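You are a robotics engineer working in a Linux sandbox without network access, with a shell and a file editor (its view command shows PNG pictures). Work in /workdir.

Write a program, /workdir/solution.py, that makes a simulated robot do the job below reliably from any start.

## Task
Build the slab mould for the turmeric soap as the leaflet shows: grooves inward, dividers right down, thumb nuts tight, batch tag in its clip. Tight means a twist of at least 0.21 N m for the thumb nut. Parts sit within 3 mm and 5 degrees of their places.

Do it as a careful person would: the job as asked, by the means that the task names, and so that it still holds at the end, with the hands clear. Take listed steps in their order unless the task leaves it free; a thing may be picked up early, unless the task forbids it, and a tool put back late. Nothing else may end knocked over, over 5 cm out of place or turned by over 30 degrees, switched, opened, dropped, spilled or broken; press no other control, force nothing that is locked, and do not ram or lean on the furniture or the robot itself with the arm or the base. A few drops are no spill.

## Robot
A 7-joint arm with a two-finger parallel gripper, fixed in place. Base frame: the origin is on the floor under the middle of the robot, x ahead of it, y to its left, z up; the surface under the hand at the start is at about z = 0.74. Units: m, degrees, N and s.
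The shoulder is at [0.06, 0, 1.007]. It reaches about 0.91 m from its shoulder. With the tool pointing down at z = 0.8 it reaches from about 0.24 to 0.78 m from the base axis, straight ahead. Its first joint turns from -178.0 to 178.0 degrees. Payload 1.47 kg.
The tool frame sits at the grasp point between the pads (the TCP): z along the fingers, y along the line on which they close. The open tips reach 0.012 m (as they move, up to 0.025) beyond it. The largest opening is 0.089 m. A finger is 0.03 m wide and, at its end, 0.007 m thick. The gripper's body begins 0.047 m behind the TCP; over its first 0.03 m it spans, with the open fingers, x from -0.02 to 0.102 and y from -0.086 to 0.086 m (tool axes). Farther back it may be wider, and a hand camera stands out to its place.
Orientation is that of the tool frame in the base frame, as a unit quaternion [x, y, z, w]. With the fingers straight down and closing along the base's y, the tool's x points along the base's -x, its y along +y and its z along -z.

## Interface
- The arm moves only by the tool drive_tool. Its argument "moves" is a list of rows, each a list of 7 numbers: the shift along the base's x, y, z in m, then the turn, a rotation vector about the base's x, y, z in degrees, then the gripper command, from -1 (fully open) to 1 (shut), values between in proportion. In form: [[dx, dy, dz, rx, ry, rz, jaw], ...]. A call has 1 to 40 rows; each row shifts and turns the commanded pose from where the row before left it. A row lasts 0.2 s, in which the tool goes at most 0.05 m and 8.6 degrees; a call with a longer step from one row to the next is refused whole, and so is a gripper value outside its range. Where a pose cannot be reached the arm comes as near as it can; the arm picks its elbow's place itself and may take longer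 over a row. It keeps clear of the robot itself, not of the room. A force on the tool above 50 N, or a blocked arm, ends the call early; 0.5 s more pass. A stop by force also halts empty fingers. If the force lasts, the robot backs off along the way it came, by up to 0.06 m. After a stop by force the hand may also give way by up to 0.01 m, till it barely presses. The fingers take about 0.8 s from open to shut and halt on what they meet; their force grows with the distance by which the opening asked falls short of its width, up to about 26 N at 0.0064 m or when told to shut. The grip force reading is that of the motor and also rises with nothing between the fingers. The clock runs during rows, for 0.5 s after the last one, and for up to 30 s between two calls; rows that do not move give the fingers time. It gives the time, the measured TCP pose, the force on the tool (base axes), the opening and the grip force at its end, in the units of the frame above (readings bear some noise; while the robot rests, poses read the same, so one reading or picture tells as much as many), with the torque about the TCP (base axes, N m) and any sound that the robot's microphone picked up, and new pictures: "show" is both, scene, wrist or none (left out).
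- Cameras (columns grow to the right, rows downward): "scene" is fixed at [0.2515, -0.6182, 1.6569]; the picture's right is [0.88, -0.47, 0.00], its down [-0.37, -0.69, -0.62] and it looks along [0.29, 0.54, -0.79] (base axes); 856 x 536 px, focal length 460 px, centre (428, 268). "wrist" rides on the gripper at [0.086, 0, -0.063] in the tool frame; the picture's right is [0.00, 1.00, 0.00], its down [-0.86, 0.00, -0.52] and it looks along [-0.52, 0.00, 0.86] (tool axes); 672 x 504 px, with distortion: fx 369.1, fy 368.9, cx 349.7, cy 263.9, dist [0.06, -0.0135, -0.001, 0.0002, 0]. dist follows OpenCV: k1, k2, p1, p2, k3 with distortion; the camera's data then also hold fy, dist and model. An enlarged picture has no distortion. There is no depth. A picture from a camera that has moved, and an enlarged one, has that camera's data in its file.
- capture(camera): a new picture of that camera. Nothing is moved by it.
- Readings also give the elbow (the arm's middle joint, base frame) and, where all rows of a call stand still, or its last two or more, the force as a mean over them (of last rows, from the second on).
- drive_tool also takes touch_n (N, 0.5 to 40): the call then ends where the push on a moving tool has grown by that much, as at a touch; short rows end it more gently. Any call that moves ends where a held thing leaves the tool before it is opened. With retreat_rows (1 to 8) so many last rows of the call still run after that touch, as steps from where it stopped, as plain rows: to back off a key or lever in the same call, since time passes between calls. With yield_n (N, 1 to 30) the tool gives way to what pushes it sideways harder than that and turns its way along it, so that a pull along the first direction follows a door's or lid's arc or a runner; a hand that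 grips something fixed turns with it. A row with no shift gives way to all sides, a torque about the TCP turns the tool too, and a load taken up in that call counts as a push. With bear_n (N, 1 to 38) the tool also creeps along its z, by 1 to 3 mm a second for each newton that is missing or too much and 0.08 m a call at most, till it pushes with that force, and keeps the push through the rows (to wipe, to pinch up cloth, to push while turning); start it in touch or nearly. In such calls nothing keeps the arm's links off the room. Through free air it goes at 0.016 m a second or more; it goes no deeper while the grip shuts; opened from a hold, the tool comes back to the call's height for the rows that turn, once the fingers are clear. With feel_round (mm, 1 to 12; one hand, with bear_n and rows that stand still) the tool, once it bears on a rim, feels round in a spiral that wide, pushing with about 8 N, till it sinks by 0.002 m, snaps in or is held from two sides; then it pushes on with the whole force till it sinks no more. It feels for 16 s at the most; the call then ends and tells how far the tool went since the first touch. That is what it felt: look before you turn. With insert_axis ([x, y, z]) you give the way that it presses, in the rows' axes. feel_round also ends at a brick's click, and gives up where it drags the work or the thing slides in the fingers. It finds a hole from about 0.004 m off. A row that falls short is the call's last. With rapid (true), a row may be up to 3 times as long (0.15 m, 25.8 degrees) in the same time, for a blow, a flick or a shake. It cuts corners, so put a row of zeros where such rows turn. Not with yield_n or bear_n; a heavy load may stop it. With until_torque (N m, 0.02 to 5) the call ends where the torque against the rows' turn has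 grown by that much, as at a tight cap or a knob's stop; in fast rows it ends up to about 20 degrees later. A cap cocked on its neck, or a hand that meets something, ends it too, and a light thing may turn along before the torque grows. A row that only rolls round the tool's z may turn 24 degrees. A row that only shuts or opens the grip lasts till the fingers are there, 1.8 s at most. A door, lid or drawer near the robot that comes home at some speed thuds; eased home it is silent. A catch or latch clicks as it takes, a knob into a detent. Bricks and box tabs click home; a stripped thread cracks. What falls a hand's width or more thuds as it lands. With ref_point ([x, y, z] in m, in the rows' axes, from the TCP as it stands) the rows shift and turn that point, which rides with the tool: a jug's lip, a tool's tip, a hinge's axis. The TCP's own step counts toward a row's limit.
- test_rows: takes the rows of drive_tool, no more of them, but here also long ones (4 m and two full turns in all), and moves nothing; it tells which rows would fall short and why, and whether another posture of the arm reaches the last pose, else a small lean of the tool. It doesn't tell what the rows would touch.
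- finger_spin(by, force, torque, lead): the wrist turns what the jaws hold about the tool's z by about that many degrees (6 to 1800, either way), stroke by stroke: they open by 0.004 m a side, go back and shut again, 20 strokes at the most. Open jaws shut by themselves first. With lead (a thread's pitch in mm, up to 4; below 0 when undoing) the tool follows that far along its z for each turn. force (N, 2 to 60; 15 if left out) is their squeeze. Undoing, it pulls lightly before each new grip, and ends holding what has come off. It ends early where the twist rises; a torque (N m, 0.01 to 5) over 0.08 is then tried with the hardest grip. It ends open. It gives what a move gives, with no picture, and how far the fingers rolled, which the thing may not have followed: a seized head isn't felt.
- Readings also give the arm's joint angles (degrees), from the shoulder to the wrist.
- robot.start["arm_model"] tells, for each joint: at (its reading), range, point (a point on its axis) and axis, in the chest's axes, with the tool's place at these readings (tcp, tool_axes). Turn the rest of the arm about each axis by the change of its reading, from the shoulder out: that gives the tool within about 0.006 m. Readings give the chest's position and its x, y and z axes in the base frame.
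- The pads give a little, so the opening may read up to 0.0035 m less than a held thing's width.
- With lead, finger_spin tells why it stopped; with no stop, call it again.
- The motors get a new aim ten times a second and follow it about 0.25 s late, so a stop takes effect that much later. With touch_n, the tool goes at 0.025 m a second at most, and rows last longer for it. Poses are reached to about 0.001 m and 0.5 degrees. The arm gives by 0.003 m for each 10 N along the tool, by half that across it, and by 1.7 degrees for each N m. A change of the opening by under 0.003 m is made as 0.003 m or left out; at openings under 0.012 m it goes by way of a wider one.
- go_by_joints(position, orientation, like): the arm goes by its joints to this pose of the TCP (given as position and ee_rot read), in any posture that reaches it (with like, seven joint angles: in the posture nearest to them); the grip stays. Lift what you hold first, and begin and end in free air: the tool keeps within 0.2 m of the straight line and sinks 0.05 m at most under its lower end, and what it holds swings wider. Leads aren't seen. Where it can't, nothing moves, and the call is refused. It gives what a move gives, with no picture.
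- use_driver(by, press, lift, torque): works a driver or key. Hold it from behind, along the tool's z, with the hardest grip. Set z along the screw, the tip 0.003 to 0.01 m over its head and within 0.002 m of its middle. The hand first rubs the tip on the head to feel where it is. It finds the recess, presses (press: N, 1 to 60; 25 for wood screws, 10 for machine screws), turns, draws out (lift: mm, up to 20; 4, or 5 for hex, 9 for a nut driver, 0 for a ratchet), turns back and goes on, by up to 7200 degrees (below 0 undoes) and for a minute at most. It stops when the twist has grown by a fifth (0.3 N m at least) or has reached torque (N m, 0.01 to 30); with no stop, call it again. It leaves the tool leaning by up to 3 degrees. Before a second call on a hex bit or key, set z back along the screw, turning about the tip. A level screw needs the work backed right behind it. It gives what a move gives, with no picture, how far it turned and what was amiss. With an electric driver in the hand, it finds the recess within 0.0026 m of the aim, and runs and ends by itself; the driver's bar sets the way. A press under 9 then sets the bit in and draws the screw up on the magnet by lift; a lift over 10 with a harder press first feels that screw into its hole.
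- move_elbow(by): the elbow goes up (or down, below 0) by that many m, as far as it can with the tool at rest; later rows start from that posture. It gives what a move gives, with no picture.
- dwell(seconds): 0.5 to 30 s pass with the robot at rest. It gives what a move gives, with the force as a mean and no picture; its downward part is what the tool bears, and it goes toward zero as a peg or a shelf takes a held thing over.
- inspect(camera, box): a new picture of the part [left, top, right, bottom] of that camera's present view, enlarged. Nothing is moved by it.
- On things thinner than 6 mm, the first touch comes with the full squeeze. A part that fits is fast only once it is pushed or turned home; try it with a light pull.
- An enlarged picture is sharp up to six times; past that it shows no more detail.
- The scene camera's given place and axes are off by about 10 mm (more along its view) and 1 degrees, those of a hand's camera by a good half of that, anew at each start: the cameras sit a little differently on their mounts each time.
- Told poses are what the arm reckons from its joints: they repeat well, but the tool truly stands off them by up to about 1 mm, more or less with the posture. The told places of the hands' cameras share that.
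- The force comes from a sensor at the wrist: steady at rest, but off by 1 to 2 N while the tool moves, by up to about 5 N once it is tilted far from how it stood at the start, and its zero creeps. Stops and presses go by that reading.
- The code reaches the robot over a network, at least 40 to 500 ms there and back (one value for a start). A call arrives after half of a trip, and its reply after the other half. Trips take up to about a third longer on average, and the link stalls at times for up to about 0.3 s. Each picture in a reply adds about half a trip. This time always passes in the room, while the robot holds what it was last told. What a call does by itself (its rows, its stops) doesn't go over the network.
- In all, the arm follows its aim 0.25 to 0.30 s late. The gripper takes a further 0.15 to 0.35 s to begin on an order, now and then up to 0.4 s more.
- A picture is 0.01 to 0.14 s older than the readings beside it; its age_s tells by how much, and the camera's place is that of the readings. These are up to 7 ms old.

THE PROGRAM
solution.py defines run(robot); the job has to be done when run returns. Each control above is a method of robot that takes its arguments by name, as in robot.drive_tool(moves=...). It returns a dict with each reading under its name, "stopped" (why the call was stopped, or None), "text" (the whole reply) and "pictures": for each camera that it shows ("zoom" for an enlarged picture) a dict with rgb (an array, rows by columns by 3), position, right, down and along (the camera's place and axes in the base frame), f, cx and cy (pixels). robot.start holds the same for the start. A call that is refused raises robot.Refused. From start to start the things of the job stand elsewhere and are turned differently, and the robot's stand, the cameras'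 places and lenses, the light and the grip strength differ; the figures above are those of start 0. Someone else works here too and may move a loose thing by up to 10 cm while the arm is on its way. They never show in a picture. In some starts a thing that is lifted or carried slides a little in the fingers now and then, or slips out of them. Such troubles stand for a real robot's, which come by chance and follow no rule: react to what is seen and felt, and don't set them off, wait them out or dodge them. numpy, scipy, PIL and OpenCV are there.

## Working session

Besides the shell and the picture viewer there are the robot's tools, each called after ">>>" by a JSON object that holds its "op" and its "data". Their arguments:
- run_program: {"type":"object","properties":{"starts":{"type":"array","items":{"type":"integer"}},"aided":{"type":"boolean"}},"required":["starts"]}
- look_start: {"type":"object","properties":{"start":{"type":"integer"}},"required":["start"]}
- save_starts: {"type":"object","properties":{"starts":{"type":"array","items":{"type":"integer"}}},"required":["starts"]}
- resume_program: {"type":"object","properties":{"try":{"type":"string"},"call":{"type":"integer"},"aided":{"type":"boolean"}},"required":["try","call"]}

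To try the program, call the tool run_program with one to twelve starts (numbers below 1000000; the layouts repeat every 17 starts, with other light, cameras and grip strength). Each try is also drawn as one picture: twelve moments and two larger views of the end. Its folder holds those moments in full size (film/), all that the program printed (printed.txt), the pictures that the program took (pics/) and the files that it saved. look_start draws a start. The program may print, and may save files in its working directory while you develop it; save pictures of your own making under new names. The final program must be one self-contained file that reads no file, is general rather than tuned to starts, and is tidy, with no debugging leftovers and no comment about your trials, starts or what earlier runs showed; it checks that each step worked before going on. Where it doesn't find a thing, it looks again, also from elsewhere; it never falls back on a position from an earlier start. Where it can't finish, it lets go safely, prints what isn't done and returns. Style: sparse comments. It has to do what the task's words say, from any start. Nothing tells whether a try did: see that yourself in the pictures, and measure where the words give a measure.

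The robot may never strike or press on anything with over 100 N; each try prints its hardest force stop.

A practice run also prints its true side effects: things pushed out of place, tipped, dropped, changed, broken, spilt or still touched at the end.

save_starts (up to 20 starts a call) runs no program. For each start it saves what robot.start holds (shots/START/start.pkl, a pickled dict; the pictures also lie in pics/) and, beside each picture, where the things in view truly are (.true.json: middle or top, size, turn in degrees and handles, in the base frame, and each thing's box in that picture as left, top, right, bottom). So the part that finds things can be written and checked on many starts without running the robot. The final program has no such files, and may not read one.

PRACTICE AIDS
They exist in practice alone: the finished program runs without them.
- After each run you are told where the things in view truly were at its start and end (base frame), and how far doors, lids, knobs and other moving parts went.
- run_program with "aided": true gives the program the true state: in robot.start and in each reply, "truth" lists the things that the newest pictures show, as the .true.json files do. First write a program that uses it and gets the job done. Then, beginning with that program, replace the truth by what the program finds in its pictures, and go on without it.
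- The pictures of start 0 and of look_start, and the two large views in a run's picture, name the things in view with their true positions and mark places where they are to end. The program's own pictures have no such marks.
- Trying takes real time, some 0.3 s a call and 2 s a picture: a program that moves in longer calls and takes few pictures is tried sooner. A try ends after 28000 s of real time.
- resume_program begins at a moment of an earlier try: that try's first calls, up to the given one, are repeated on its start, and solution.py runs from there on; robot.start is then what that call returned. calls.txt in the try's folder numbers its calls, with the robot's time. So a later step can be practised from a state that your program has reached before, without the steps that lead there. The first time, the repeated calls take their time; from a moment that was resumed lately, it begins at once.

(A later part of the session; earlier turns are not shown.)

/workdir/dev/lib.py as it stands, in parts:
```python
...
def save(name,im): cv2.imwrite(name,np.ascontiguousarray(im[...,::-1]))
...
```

View /workdir/runs/040_start311/film.png

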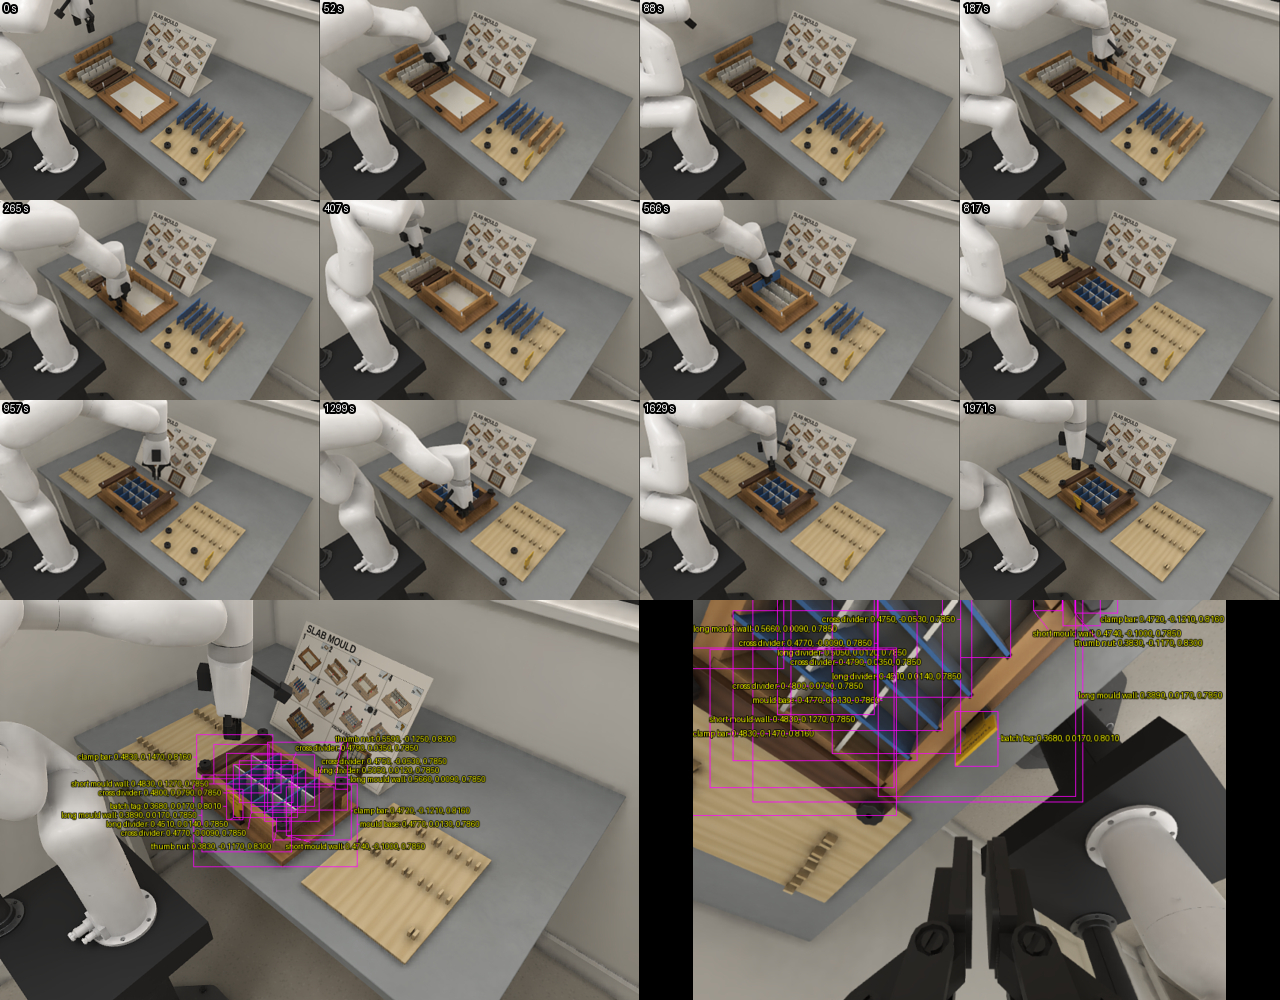

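View /workdir/runs/040_start316/film.png

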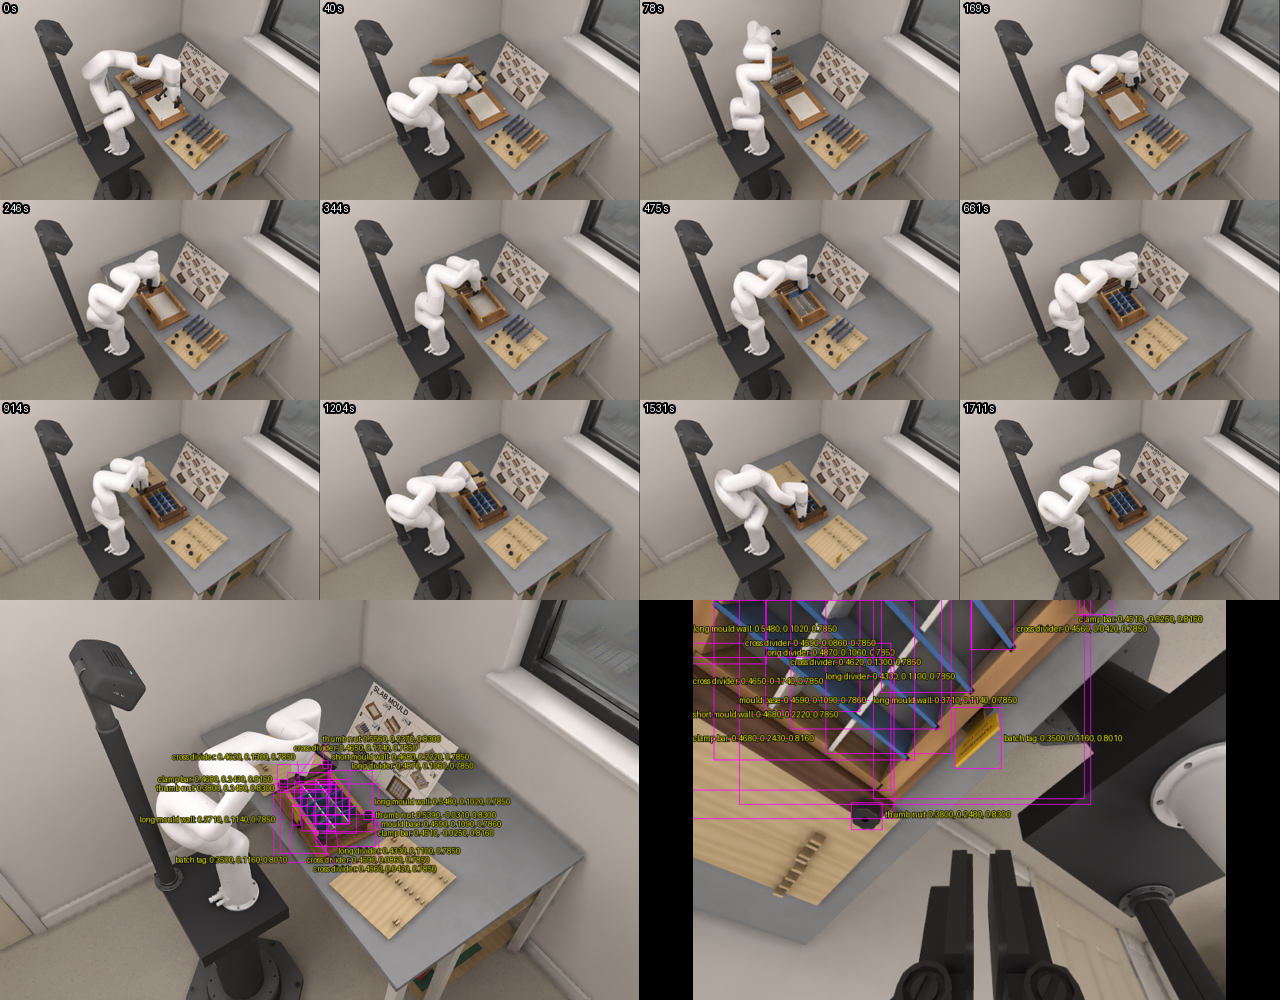

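>>> {"op": "run_program", "data": {"starts": [324,342,360,378,397,415,433]}}

```text
start 324: the program ran to its end; ended at 1819 s after 618 calls; force stops 0; side effects: none; picture: runs/041_start324/film.png
truly, at the start (base frame, m): mould base middle [0.511, 0.102, 0.786], turned -90.0 degrees; short mould wall middle [0.544, -0.294, 0.773], turned -7.0 degrees; long divider middle [0.489, 0.463, 0.773], turned 6.0 degrees; clamp bar middle [0.497, 0.381, 0.754], turned -84.0 degrees; long mould wall middle [0.479, 0.557, 0.773], turned -174.0 degrees; long mould wall middle [0.484, 0.507, 0.773], turned -174.0 degrees; long divider middle [0.492, 0.425, 0.773], turned 6.0 degrees; clamp bar middle [0.502, 0.334, 0.754], turned -84.0 degrees; short mould wall middle [0.538, -0.34, 0.773], turned -7.0 degrees; cross divider middle [0.565, -0.128, 0.773], turned -7.0 degrees; cross divider middle [0.56, -0.169, 0.773], turned -7.0 degrees; cross divider middle [0.554, -0.21, 0.773], turned -7.0 degrees; batch tag middle [0.374, -0.319, 0.789], turned -7.0 degrees; cross divider middle [0.549, -0.251, 0.773], turned -7.0 degrees; thumb nut middle [0.431, -0.112, 0.756], turned -97.0 degrees; thumb nut middle [0.363, -0.118, 0.756], turned -59.0 degrees
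truly, at the end (base frame, m): mould base middle [0.509, 0.102, 0.786], turned -90.0 degrees; short mould wall middle [0.51, -0.012, 0.785], turned 0.0 degrees; long divider middle [0.536, 0.102, 0.785], turned 90.0 degrees; clamp bar middle [0.509, -0.033, 0.816], turned -90.0 degrees; long mould wall middle [0.421, 0.102, 0.785], turned -90.0 degrees; long mould wall middle [0.598, 0.102, 0.785], turned 90.0 degrees; long divider middle [0.482, 0.102, 0.785], turned 90.0 degrees; clamp bar middle [0.508, 0.236, 0.816], turned -90.0 degrees; short mould wall middle [0.509, 0.216, 0.785], turned 180.0 degrees; cross divider middle [0.51, 0.036, 0.785], turned 0.0 degrees; cross divider middle [0.509, 0.081, 0.785], turned 0.0 degrees; cross divider middle [0.508, 0.124, 0.785], turned 0.0 degrees; batch tag middle [0.4, 0.101, 0.801], turned 90.0 degrees; cross divider middle [0.509, 0.168, 0.785], turned 0.0 degrees; thumb nut middle [0.421, 0.236, 0.83], turned -69.0 degrees; thumb nut middle [0.598, -0.032, 0.83], turned -66.0 degrees
The mould is built, its nuts are tight and the tag is in its clip.

start 342: the program ran to its end; ended at 2048 s after 765 calls; force stops 0; side effects: none; picture: runs/041_start342/film.png
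truly, at the start (base frame, m): mould base middle [0.554, -0.002, 0.786], turned -87.0 degrees; short mould wall middle [0.606, -0.394, 0.773], turned 2.0 degrees; long divider middle [0.527, 0.357, 0.773], turned 1.0 degrees; clamp bar middle [0.529, 0.275, 0.754], turned -89.0 degrees; long mould wall middle [0.546, 0.522, 0.77], turned -21.0 degrees; long mould wall middle [0.39, 0.22, 0.773], turned -90.0 degrees; long divider middle [0.528, 0.319, 0.773], turned 1.0 degrees; clamp bar middle [0.53, 0.227, 0.754], turned -89.0 degrees; short mould wall middle [0.608, -0.44, 0.773], turned 2.0 degrees; cross divider middle [0.601, -0.227, 0.773], turned 2.0 degrees; cross divider middle [0.602, -0.268, 0.773], turned 2.0 degrees; cross divider middle [0.604, -0.309, 0.773], turned 2.0 degrees; batch tag middle [0.443, -0.446, 0.789], turned 2.0 degrees; cross divider middle [0.605, -0.35, 0.773], turned 2.0 degrees; thumb nut middle [0.466, -0.232, 0.756], turned -88.0 degrees; thumb nut middle [0.371, -0.262, 0.751], turned 113.0 degrees
truly, at the end (base frame, m): mould base middle [0.553, -0.001, 0.786], turned -87.0 degrees; short mould wall middle [0.559, -0.116, 0.785], turned 3.0 degrees; long divider middle [0.58, 0.0, 0.785], turned -87.0 degrees; clamp bar middle [0.56, -0.135, 0.816], turned -87.0 degrees; long mould wall middle [0.464, -0.006, 0.785], turned -87.0 degrees; long mould wall middle [0.642, 0.002, 0.785], turned 93.0 degrees; long divider middle [0.526, -0.003, 0.785], turned -87.0 degrees; clamp bar middle [0.548, 0.133, 0.816], turned -88.0 degrees; short mould wall middle [0.548, 0.112, 0.785], turned -177.0 degrees; cross divider middle [0.55, 0.065, 0.785], turned 3.0 degrees; cross divider middle [0.552, 0.02, 0.785], turned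 3.0 degrees; cross divider middle [0.554, -0.024, 0.785], turned 2.0 degrees; batch tag middle [0.444, -0.007, 0.801], turned -88.0 degrees; cross divider middle [0.556, -0.067, 0.785], turned 3.0 degrees; thumb nut middle [0.635, 0.137, 0.83], turned -72.0 degrees; thumb nut middle [0.471, -0.139, 0.83], turned 111.0 degrees
The mould is built, its nuts are tight and the tag is in its clip.

start 360: the program ran to its end; ended at 2277 s after 772 calls; force stops 0; side effects: none; picture: runs/041_start360/film.png
truly, at the start (base frame, m): mould base middle [0.609, 0.105, 0.786], turned -89.0 degrees; short mould wall middle [0.658, -0.265, 0.773], turned 0.0 degrees; long divider middle [0.586, 0.454, 0.773], turned -7.0 degrees; clamp bar middle [0.576, 0.373, 0.754], turned -97.0 degrees; long mould wall middle [0.542, 0.574, 0.773], turned 160.0 degrees; long mould wall middle [0.592, 0.498, 0.773], turned 173.0 degrees; long divider middle [0.581, 0.416, 0.773], turned -7.0 degrees; clamp bar middle [0.57, 0.325, 0.754], turned -97.0 degrees; short mould wall middle [0.658, -0.311, 0.773], turned 0.0 degrees; cross divider middle [0.658, -0.098, 0.773], turned 0.0 degrees; cross divider middle [0.658, -0.139, 0.773], turned 0.0 degrees; cross divider middle [0.658, -0.18, 0.773], turned 0.0 degrees; batch tag middle [0.493, -0.311, 0.789], turned 0.0 degrees; cross divider middle [0.658, -0.221, 0.773], turned 0.0 degrees; thumb nut middle [0.523, -0.098, 0.756], turned -90.0 degrees; thumb nut middle [0.452, -0.123, 0.756], turned 150.0 degrees
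truly, at the end (base frame, m): mould base middle [0.608, 0.105, 0.786], turned -89.0 degrees; short mould wall middle [0.611, -0.009, 0.785], turned 2.0 degrees; long divider middle [0.635, 0.106, 0.785], turned 91.0 degrees; clamp bar middle [0.611, -0.029, 0.816], turned -89.0 degrees; long mould wall middle [0.697, 0.108, 0.785], turned 91.0 degrees; long mould wall middle [0.519, 0.102, 0.785], turned -89.0 degrees; long divider middle [0.581, 0.104, 0.785], turned 91.0 degrees; clamp bar middle [0.604, 0.239, 0.816], turned -89.0 degrees; short mould wall middle [0.606, 0.219, 0.785], turned -178.0 degrees; cross divider middle [0.609, 0.082, 0.785], turned 2.0 degrees; cross divider middle [0.608, 0.127, 0.785], turned 2.0 degrees; cross divider middle [0.607, 0.171, 0.785], turned 2.0 degrees; batch tag middle [0.499, 0.102, 0.801], turned 91.0 degrees; cross divider middle [0.61, 0.039, 0.785], turned -178.0 degrees; thumb nut middle [0.699, -0.027, 0.83], turned -109.0 degrees; thumb nut middle [0.693, 0.241, 0.83], turned 156.0 degrees
The mould is built, its nuts are tight and the tag is in its clip.

start 378: the program ran to its end; ended at 1873 s after 670 calls; force stops 0; side effects: none; picture: runs/041_start378/film.png
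truly, at the start (base frame, m): mould base middle [0.578, -0.003, 0.786], turned -93.0 degrees; short mould wall middle [0.648, -0.394, 0.773], turned -2.0 degrees; long divider middle [0.564, 0.369, 0.773], turned 0.0 degrees; clamp bar middle [0.564, 0.287, 0.754], turned -90.0 degrees; long mould wall middle [0.564, 0.463, 0.773], turned -180.0 degrees; long mould wall middle [0.606, 0.525, 0.749], turned 178.0 degrees; long divider middle [0.564, 0.331, 0.773], turned 0.0 degrees; clamp bar middle [0.564, 0.239, 0.754], turned -90.0 degrees; short mould wall middle [0.646, -0.44, 0.773], turned -2.0 degrees; cross divider middle [0.655, -0.228, 0.773], turned -2.0 degrees; cross divider middle [0.653, -0.269, 0.773], turned -2.0 degrees; cross divider middle [0.651, -0.31, 0.773], turned -2.0 degrees; batch tag middle [0.481, -0.433, 0.789], turned -2.0 degrees; cross divider middle [0.65, -0.351, 0.773], turned -2.0 degrees; thumb nut middle [0.539, -0.231, 0.756], turned -27.0 degrees; thumb nut middle [0.473, -0.272, 0.756], turned -92.0 degrees
truly, at the end (base frame, m): mould base middle [0.577, -0.003, 0.786], turned -93.0 degrees; short mould wall middle [0.584, 0.112, 0.785], turned 177.0 degrees; long divider middle [0.605, -0.003, 0.785], turned 87.0 degrees; clamp bar middle [0.571, -0.136, 0.816], turned -93.0 degrees; long mould wall middle [0.666, -0.007, 0.785], turned 87.0 degrees; long mould wall middle [0.489, 0.003, 0.785], turned -93.0 degrees; long divider middle [0.551, 0.0, 0.785], turned 87.0 degrees; clamp bar middle [0.585, 0.132, 0.816], turned -93.0 degrees; short mould wall middle [0.572, -0.116, 0.785], turned -3.0 degrees; cross divider middle [0.581, 0.064, 0.785], turned -3.0 degrees; cross divider middle [0.579, 0.02, 0.785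], turned -3.0 degrees; cross divider middle [0.577, -0.023, 0.785], turned -3.0 degrees; batch tag middle [0.468, 0.003, 0.801], turned 87.0 degrees; cross divider middle [0.574, -0.068, 0.785], turned -3.0 degrees; thumb nut middle [0.658, -0.141, 0.83], turned -29.0 degrees; thumb nut middle [0.482, -0.132, 0.83], turned -72.0 degrees
The mould is built, its nuts are tight and the tag is in its clip.

start 397: the program ran to its end; ended at 1729 s after 601 calls; force stops 0; side effects: none; picture: runs/041_start397/film.png
truly, at the start (base frame, m): mould base middle [0.512, 0.164, 0.786], turned -88.0 degrees; short mould wall middle [0.585, -0.221, 0.773], turned 0.0 degrees; long divider middle [0.535, 0.494, 0.773], turned 0.0 degrees; clamp bar middle [0.535, 0.412, 0.754], turned -90.0 degrees; long mould wall middle [0.535, 0.588, 0.773], turned 180.0 degrees; long mould wall middle [0.535, 0.538, 0.773], turned 180.0 degrees; long divider middle [0.535, 0.456, 0.773], turned 0.0 degrees; clamp bar middle [0.535, 0.364, 0.754], turned -90.0 degrees; short mould wall middle [0.585, -0.267, 0.773], turned 0.0 degrees; cross divider middle [0.585, -0.054, 0.773], turned 0.0 degrees; cross divider middle [0.585, -0.095, 0.773], turned 0.0 degrees; cross divider middle [0.585, -0.136, 0.773], turned 0.0 degrees; batch tag middle [0.42, -0.267, 0.789], turned 0.0 degrees; cross divider middle [0.585, -0.177, 0.773], turned 0.0 degrees; thumb nut middle [0.468, -0.042, 0.756], turned 34.0 degrees; thumb nut middle [0.376, -0.094, 0.756], turned -156.0 degrees
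truly, at the end (base frame, m): mould base middle [0.512, 0.164, 0.786], turned -88.0 degrees; short mould wall middle [0.515, 0.049, 0.785], turned 2.0 degrees; long divider middle [0.538, 0.164, 0.785], turned 92.0 degrees; clamp bar middle [0.516, 0.031, 0.816], turned -88.0 degrees; long mould wall middle [0.6, 0.167, 0.785], turned 92.0 degrees; long mould wall middle [0.423, 0.16, 0.785], turned -88.0 degrees; long divider middle [0.484, 0.162, 0.785], turned 92.0 degrees; clamp bar middle [0.507, 0.298, 0.816], turned -88.0 degrees; short mould wall middle [0.507, 0.278, 0.785], turned -178.0 degrees; cross divider middle [0.514, 0.098, 0.785], turned 2.0 degrees; cross divider middle [0.512, 0.141, 0.785], turned 2.0 degrees; cross divider middle [0.511, 0.185, 0.785], turned 2.0 degrees; batch tag middle [0.402, 0.16, 0.801], turned 92.0 degrees; cross divider middle [0.509, 0.229, 0.785], turned 2.0 degrees; thumb nut middle [0.419, 0.295, 0.83], turned 71.0 degrees; thumb nut middle [0.604, 0.033, 0.83], turned -153.0 degrees
The mould is built, its nuts are tight and the tag is in its clip.

start 415: the program ran to its end; ended at 1688 s after 589 calls; force stops 0; side effects: none; picture: runs/041_start415/film.png
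truly, at the start (base frame, m): mould base middle [0.403, 0.351, 0.786], turned -47.0 degrees; short mould wall middle [0.724, 0.103, 0.773], turned 42.0 degrees; long divider middle [0.17, 0.586, 0.773], turned 45.0 degrees; clamp bar middle [0.228, 0.528, 0.754], turned -45.0 degrees; long mould wall middle [0.077, 0.763, 0.765], turned -123.0 degrees; long mould wall middle [0.139, 0.617, 0.773], turned -135.0 degrees; long divider middle [0.197, 0.559, 0.773], turned 45.0 degrees; clamp bar middle [0.262, 0.494, 0.754], turned -45.0 degrees; short mould wall middle [0.755, 0.068, 0.773], turned 42.0 degrees; cross divider middle [0.613, 0.227, 0.773], turned 42.0 degrees; cross divider middle [0.64, 0.197, 0.773], turned 42.0 degrees; cross divider middle [0.668, 0.166, 0.773], turned 42.0 degrees; batch tag middle [0.631, -0.041, 0.789], turned 42.0 degrees; cross divider middle [0.695, 0.135, 0.773], turned 42.0 degrees; thumb nut middle [0.512, 0.138, 0.756], turned -48.0 degrees; thumb nut middle [0.534, 0.089, 0.756], turned 115.0 degrees
truly, at the end (base frame, m): mould base middle [0.401, 0.349, 0.786], turned -47.0 degrees; short mould wall middle [0.48, 0.265, 0.785], turned 43.0 degrees; long divider middle [0.422, 0.368, 0.785], turned 133.0 degrees; clamp bar middle [0.492, 0.251, 0.816], turned -47.0 degrees; long mould wall middle [0.467, 0.409, 0.785], turned 133.0 degrees; long mould wall middle [0.337, 0.288, 0.785], turned -47.0 degrees; long divider middle [0.383, 0.33, 0.785], turned 133.0 degrees; clamp bar middle [0.311, 0.448, 0.816], turned -47.0 degrees; short mould wall middle [0.325, 0.433, 0.785], turned -137.0 degrees; cross divider middle [0.358, 0.398, 0.785], turned 43.0 degrees; cross divider middle [0.388, 0.365, 0.785],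 turned 43.0 degrees; cross divider middle [0.418, 0.333, 0.785], turned 43.0 degrees; batch tag middle [0.321, 0.275, 0.801], turned 133.0 degrees; cross divider middle [0.448, 0.301, 0.785], turned 43.0 degrees; thumb nut middle [0.374, 0.508, 0.83], turned -18.0 degrees; thumb nut middle [0.557, 0.311, 0.83], turned 110.0 degrees
The mould is built, its nuts are tight and the tag is in its clip.

start 433: the program ran to its end; ended at 1793 s after 588 calls; force stops 0; side effects: none; picture: runs/041_start433/film.png
truly, at the start (base frame, m): mould base middle [0.616, 0.006, 0.786], turned -92.0 degrees; short mould wall middle [0.645, -0.395, 0.773], turned -3.0 degrees; long divider middle [0.585, 0.344, 0.773], turned 0.0 degrees; clamp bar middle [0.585, 0.262, 0.754], turned -90.0 degrees; long mould wall middle [0.585, 0.438, 0.773], turned 180.0 degrees; long mould wall middle [0.62, 0.53, 0.765], turned -18.0 degrees; long divider middle [0.585, 0.306, 0.773], turned 0.0 degrees; clamp bar middle [0.585, 0.214, 0.754], turned -90.0 degrees; short mould wall middle [0.643, -0.441, 0.773], turned -3.0 degrees; cross divider middle [0.653, -0.228, 0.773], turned -3.0 degrees; cross divider middle [0.651, -0.269, 0.773], turned -3.0 degrees; cross divider middle [0.649, -0.31, 0.773], turned -3.0 degrees; batch tag middle [0.478, -0.433, 0.789], turned -3.0 degrees; cross divider middle [0.647, -0.351, 0.773], turned -3.0 degrees; thumb nut middle [0.518, -0.222, 0.756], turned -93.0 degrees; thumb nut middle [0.471, -0.272, 0.756], turned -93.0 degrees
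truly, at the end (base frame, m): mould base middle [0.614, 0.006, 0.786], turned -92.0 degrees; short mould wall middle [0.619, 0.12, 0.785], turned 178.0 degrees; long divider middle [0.642, 0.005, 0.785], turned 88.0 degrees; clamp bar middle [0.61, -0.129, 0.816], turned -92.0 degrees; long mould wall middle [0.703, 0.002, 0.785], turned 88.0 degrees; long mould wall middle [0.526, 0.009, 0.785], turned -92.0 degrees; long divider middle [0.588, 0.006, 0.785], turned 88.0 degrees; clamp bar middle [0.619, 0.14, 0.816], turned -92.0 degrees; short mould wall middle [0.612, -0.109, 0.785], turned -2.0 degrees; cross divider middle [0.618, 0.071, 0.785], turned -2.0 degrees; cross divider middle [0.616, 0.028, 0.785], turned -2.0 degrees; cross divider middle [0.614, -0.016, 0.785], turned -2.0 degrees; batch tag middle [0.505, 0.009, 0.801], turned 88.0 degrees; cross divider middle [0.613, -0.061, 0.785], turned -2.0 degrees; thumb nut middle [0.531, 0.143, 0.83], turned -73.0 degrees; thumb nut middle [0.707, 0.136, 0.83], turned -74.0 degrees
The mould is built, its nuts are tight and the tag is in its clip.
```

```bash
cd /workdir && cat > dev/ends.py <<'EOF'
import numpy as np, sys
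E = {
306: "B .553 .003 .786 -89;S .552 .118 .785 -179;D .581 .004 .785 -89;R .556 -.13 .816 -88;L .642 .006 .785 91;L .465 .002 .785 -89;D .527 .003 .785 -89;R .55 .138 .816 -89;S .557 -.111 .785 1;C .553 .07 .785 1;C .554 .026 .785 1;C .554 -.018 .785 1;T .443 .001 .801 -89;C .555 -.062 .785 1;N .638 .139 .83 0;N .462 .135 .83 0",
311: "B .477 .013 .786 -92;S .474 -.1 .785 -2;D .505 .012 .785 88;R .472 -.121 .816 -92;L .566 .009 .785 88;L .389 .017 .785 -92;D .451 .014 .785 88;R .483 .147 .816 -93;S .483 .127 .785 178;C .48 .079 .785 -3;C .479 .035 .785 -2;C .477 -.009 .785 -3;T .368 .017 .801 87;C .475 -.053 .785 -2;N .559 -.125 .83 0;N .383 -.117 .83 0",
316: "B .459 .109 .786 -94;D .487 .106 .785 86;R .451 -.025 .816 -93;L .548 .102 .785 86;L .371 .114 .785 -94;D .433 .11 .785 87;R .468 .243 .816 -94;S .468 .222 .785 176;C .462 .13 .785 -4;C .465 .174 .785 -4;C .459 .086 .785 -4;T .35 .116 .801 86;C .456 .042 .785 -4;N .38 .248 .83 0;N .539 -.031 .83 0;N .556 .237 .83 0",
324: "B .509 .102 .786 -90;S .51 -.012 .785 0;D .536 .102 .785 90;R .509 -.033 .816 -90;L .421 .102 .785 -90;L .598 .102 .785 90;D .482 .102 .785 90;R .508 .236 .816 -90;S .509 .216 .785 180;C .51 .036 .785 0;C .509 .081 .785 0;C .508 .124 .785 0;T .4 .101 .801 90;C .509 .168 .785 0;N .421 .236 .83 0;N .598 -.032 .83 0",
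342: "B .553 -.001 .786 -87;S .559 -.116 .785 3;D .58 0 .785 -87;R .56 -.135 .816 -87;L .464 -.006 .785 -87;L .642 .002 .785 93;D .526 -.003 .785 -87;R .548 .133 .816 -88;S .548 .112 .785 -177;C .55 .065 .785 3;C .552 .02 .785 3;C .554 -.024 .785 2;T .444 -.007 .801 -88;C .556 -.067 .785 3;N .635 .137 .83 0;N .471 -.139 .83 0",
360: "B .608 .105 .786 -89;S .611 -.009 .785 2;D .635 .106 .785 91;R .611 -.029 .816 -89;L .697 .108 .785 91;L .519 .102 .785 -89;D .581 .104 .785 91;R .604 .239 .816 -89;S .606 .219 .785 -178;C .609 .082 .785 2;C .608 .127 .785 2;C .607 .171 .785 2;T .499 .102 .801 91;C .61 .039 .785 -178;N .699 -.027 .83 0;N .693 .241 .83 0",
378: "B .577 -.003 .786 -93;S .584 .112 .785 177;D .605 -.003 .785 87;R .571 -.136 .816 -93;L .666 -.007 .785 87;L .489 .003 .785 -93;D .551 0 .785 87;R .585 .132 .816 -93;S .572 -.116 .785 -3;C .581 .064 .785 -3;C .579 .02 .785 -3;C .577 -.023 .785 -3;T .468 .003 .801 87;C .574 -.068 .785 -3;N .658 -.141 .83 0;N .482 -.132 .83 0",
397: "B .512 .164 .786 -88;S .515 .049 .785 2;D .538 .164 .785 92;R .516 .031 .816 -88;L .6 .167 .785 92;L .423 .16 .785 -88;D .484 .162 .785 92;R .507 .298 .816 -88;S .507 .278 .785 -178;C .514 .098 .785 2;C .512 .141 .785 2;C .511 .185 .785 2;T .402 .16 .801 92;C .509 .229 .785 2;N .419 .295 .83 0;N .604 .033 .83 0",
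415: "B .401 .349 .786 -47;S .48 .265 .785 43;D .422 .368 .785 133;R .492 .251 .816 -47;L .467 .409 .785 133;L .337 .288 .785 -47;D .383 .33 .785 133;R .311 .448 .816 -47;S .325 .433 .785 -137;C .358 .398 .785 43;C .388 .365 .785 43;C .418 .333 .785 43;T .321 .275 .801 133;C .448 .301 .785 43;N .374 .508 .83 0;N .557 .311 .83 0",
433: "B .614 .006 .786 -92;S .619 .12 .785 178;D .642 .005 .785 88;R .61 -.129 .816 -92;L .703 .002 .785 88;L .526 .009 .785 -92;D .588 .006 .785 88;R .619 .14 .816 -92;S .612 -.109 .785 -2;C .618 .071 .785 -2;C .616 .028 .785 -2;C .614 -.016 .785 -2;T .505 .009 .801 88;C .613 -.061 .785 -2;N .531 .143 .83 0;N .707 .136 .83 0",
}
P = {'L': [(0,-88.5,785,0),(0,88.5,785,180)], 'S': [(114,0,785,90),(-114,0,785,-90)], 'D': [(0,s*27,785,0) for s in (1,-1)],
     'C': [(x,0,785,90) for x in (-66,-22,22,66)], 'R': [(s*134,0,816,0) for s in (1,-1)], 'T': [(0,-110,801,0)],
     'N': [(a*134,b*88.5,830.4,0) for a in (1,-1) for b in (1,-1)]}
def check(s, txt):
    rows=[r.split() for r in txt.split(';')]
    b=np.array(rows[0][1:],float); a=np.radians(b[3]); R=np.array([[np.cos(a),np.sin(a)],[-np.sin(a),np.cos(a)]])
    wd=wa=0
    for r in rows[1:]:
        v=np.array(r[1:],float); p=np.r_[R@(v[:2]-b[:2]),v[2]]*1000
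        t=min(P[r[0]],key=lambda t:np.linalg.norm(p-t[:3]))
        per=360 if r[0] in 'LS' else 180
        da=0 if r[0]=='N' else abs((v[3]-b[3]-t[3]+per/2)%per-per/2)
        wd=max(wd,np.linalg.norm(p-t[:3])); wa=max(wa,da)
    print(s,len(rows)-1,'parts; worst offset %.1f mm, worst turn %.0f deg'%(wd,wa))
if __name__=='__main__':
    for s,t in E.items(): check(s,t)
EOF
python dev/ends.py; for d in runs/04[01]_start*; do echo $d $(awk '{print $4}' $d/calls.txt | sort | uniq -c | tr '\n' ' '); done; head -3 runs/041_start360/calls.txt; grep -v -E 's (drive_tool|inspect|capture|test_rows|finger_spin|dwell|move_elbow|go_by_joints)$' runs/04[01]_start*/calls.txt | head -20
```

```text
306 15 parts; worst offset 2.0 mm, worst turn 1 deg
311 15 parts; worst offset 2.1 mm, worst turn 1 deg
316 15 parts; worst offset 2.0 mm, worst turn 1 deg
324 15 parts; worst offset 1.4 mm, worst turn 0 deg
342 15 parts; worst offset 2.0 mm, worst turn 1 deg
360 15 parts; worst offset 1.7 mm, worst turn 1 deg
378 15 parts; worst offset 2.3 mm, worst turn 0 deg
397 15 parts; worst offset 1.5 mm, worst turn 0 deg
415 15 parts; worst offset 2.1 mm, worst turn 0 deg
433 15 parts; worst offset 2.2 mm, worst turn 0 deg
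runs/040_start306 456 drive_tool 16 finger_spin 22 go_by_joints 132 inspect 5 move_elbow
runs/040_start311 468 drive_tool 16 finger_spin 30 go_by_joints 135 inspect 14 move_elbow
runs/040_start316 425 drive_tool 16 finger_spin 42 go_by_joints 119 inspect 4 move_elbow
runs/041_start324 445 drive_tool 18 finger_spin 26 go_by_joints 122 inspect 6 move_elbow
runs/041_start342 541 drive_tool 16 finger_spin 38 go_by_joints 158 inspect 12 move_elbow
runs/041_start360 560 drive_tool 16 finger_spin 26 go_by_joints 163 inspect 7 move_elbow
runs/041_start378 486 drive_tool 16 finger_spin 23 go_by_joints 138 inspect 7 move_elbow
runs/041_start397 429 drive_tool 16 finger_spin 25 go_by_joints 124 inspect 7 move_elbow
runs/041_start415 426 drive_tool 16 finger_spin 21 go_by_joints 119 inspect 7 move_elbow
runs/041_start433 433 drive_tool 16 finger_spin 17 go_by_joints 120 inspect 2 move_elbow
1 1.1 s drive_tool
2 5.4 s drive_tool
3 7.2 s go_by_joints
```

```bash
cd /workdir && python - <<'EOF'
from PIL import Image, ImageDraw
import glob
ds=sorted(glob.glob('runs/041_start*'))
ims=[]
for d in ds:
    f=sorted(glob.glob(d+'/film/*.png'))[-1]
    im=Image.open(f).convert('RGB'); print(d, im.size)
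    im=im.resize((800,500)); ImageDraw.Draw(im).text((5,5),d,fill=(255,0,0)); ims.append(im)
W=Image.new('RGB',(1600,2000))
for i,im in enumerate(ims): W.paste(im,((i%2)*800,(i//2)*500))
W.save('/tmp/ends041.png')
EOF
```

```text
runs/041_start324 (640, 400)
runs/041_start342 (640, 400)
runs/041_start360 (640, 400)
runs/041_start378 (640, 400)
runs/041_start397 (640, 400)
runs/041_start415 (640, 400)
runs/041_start433 (640, 400)
```

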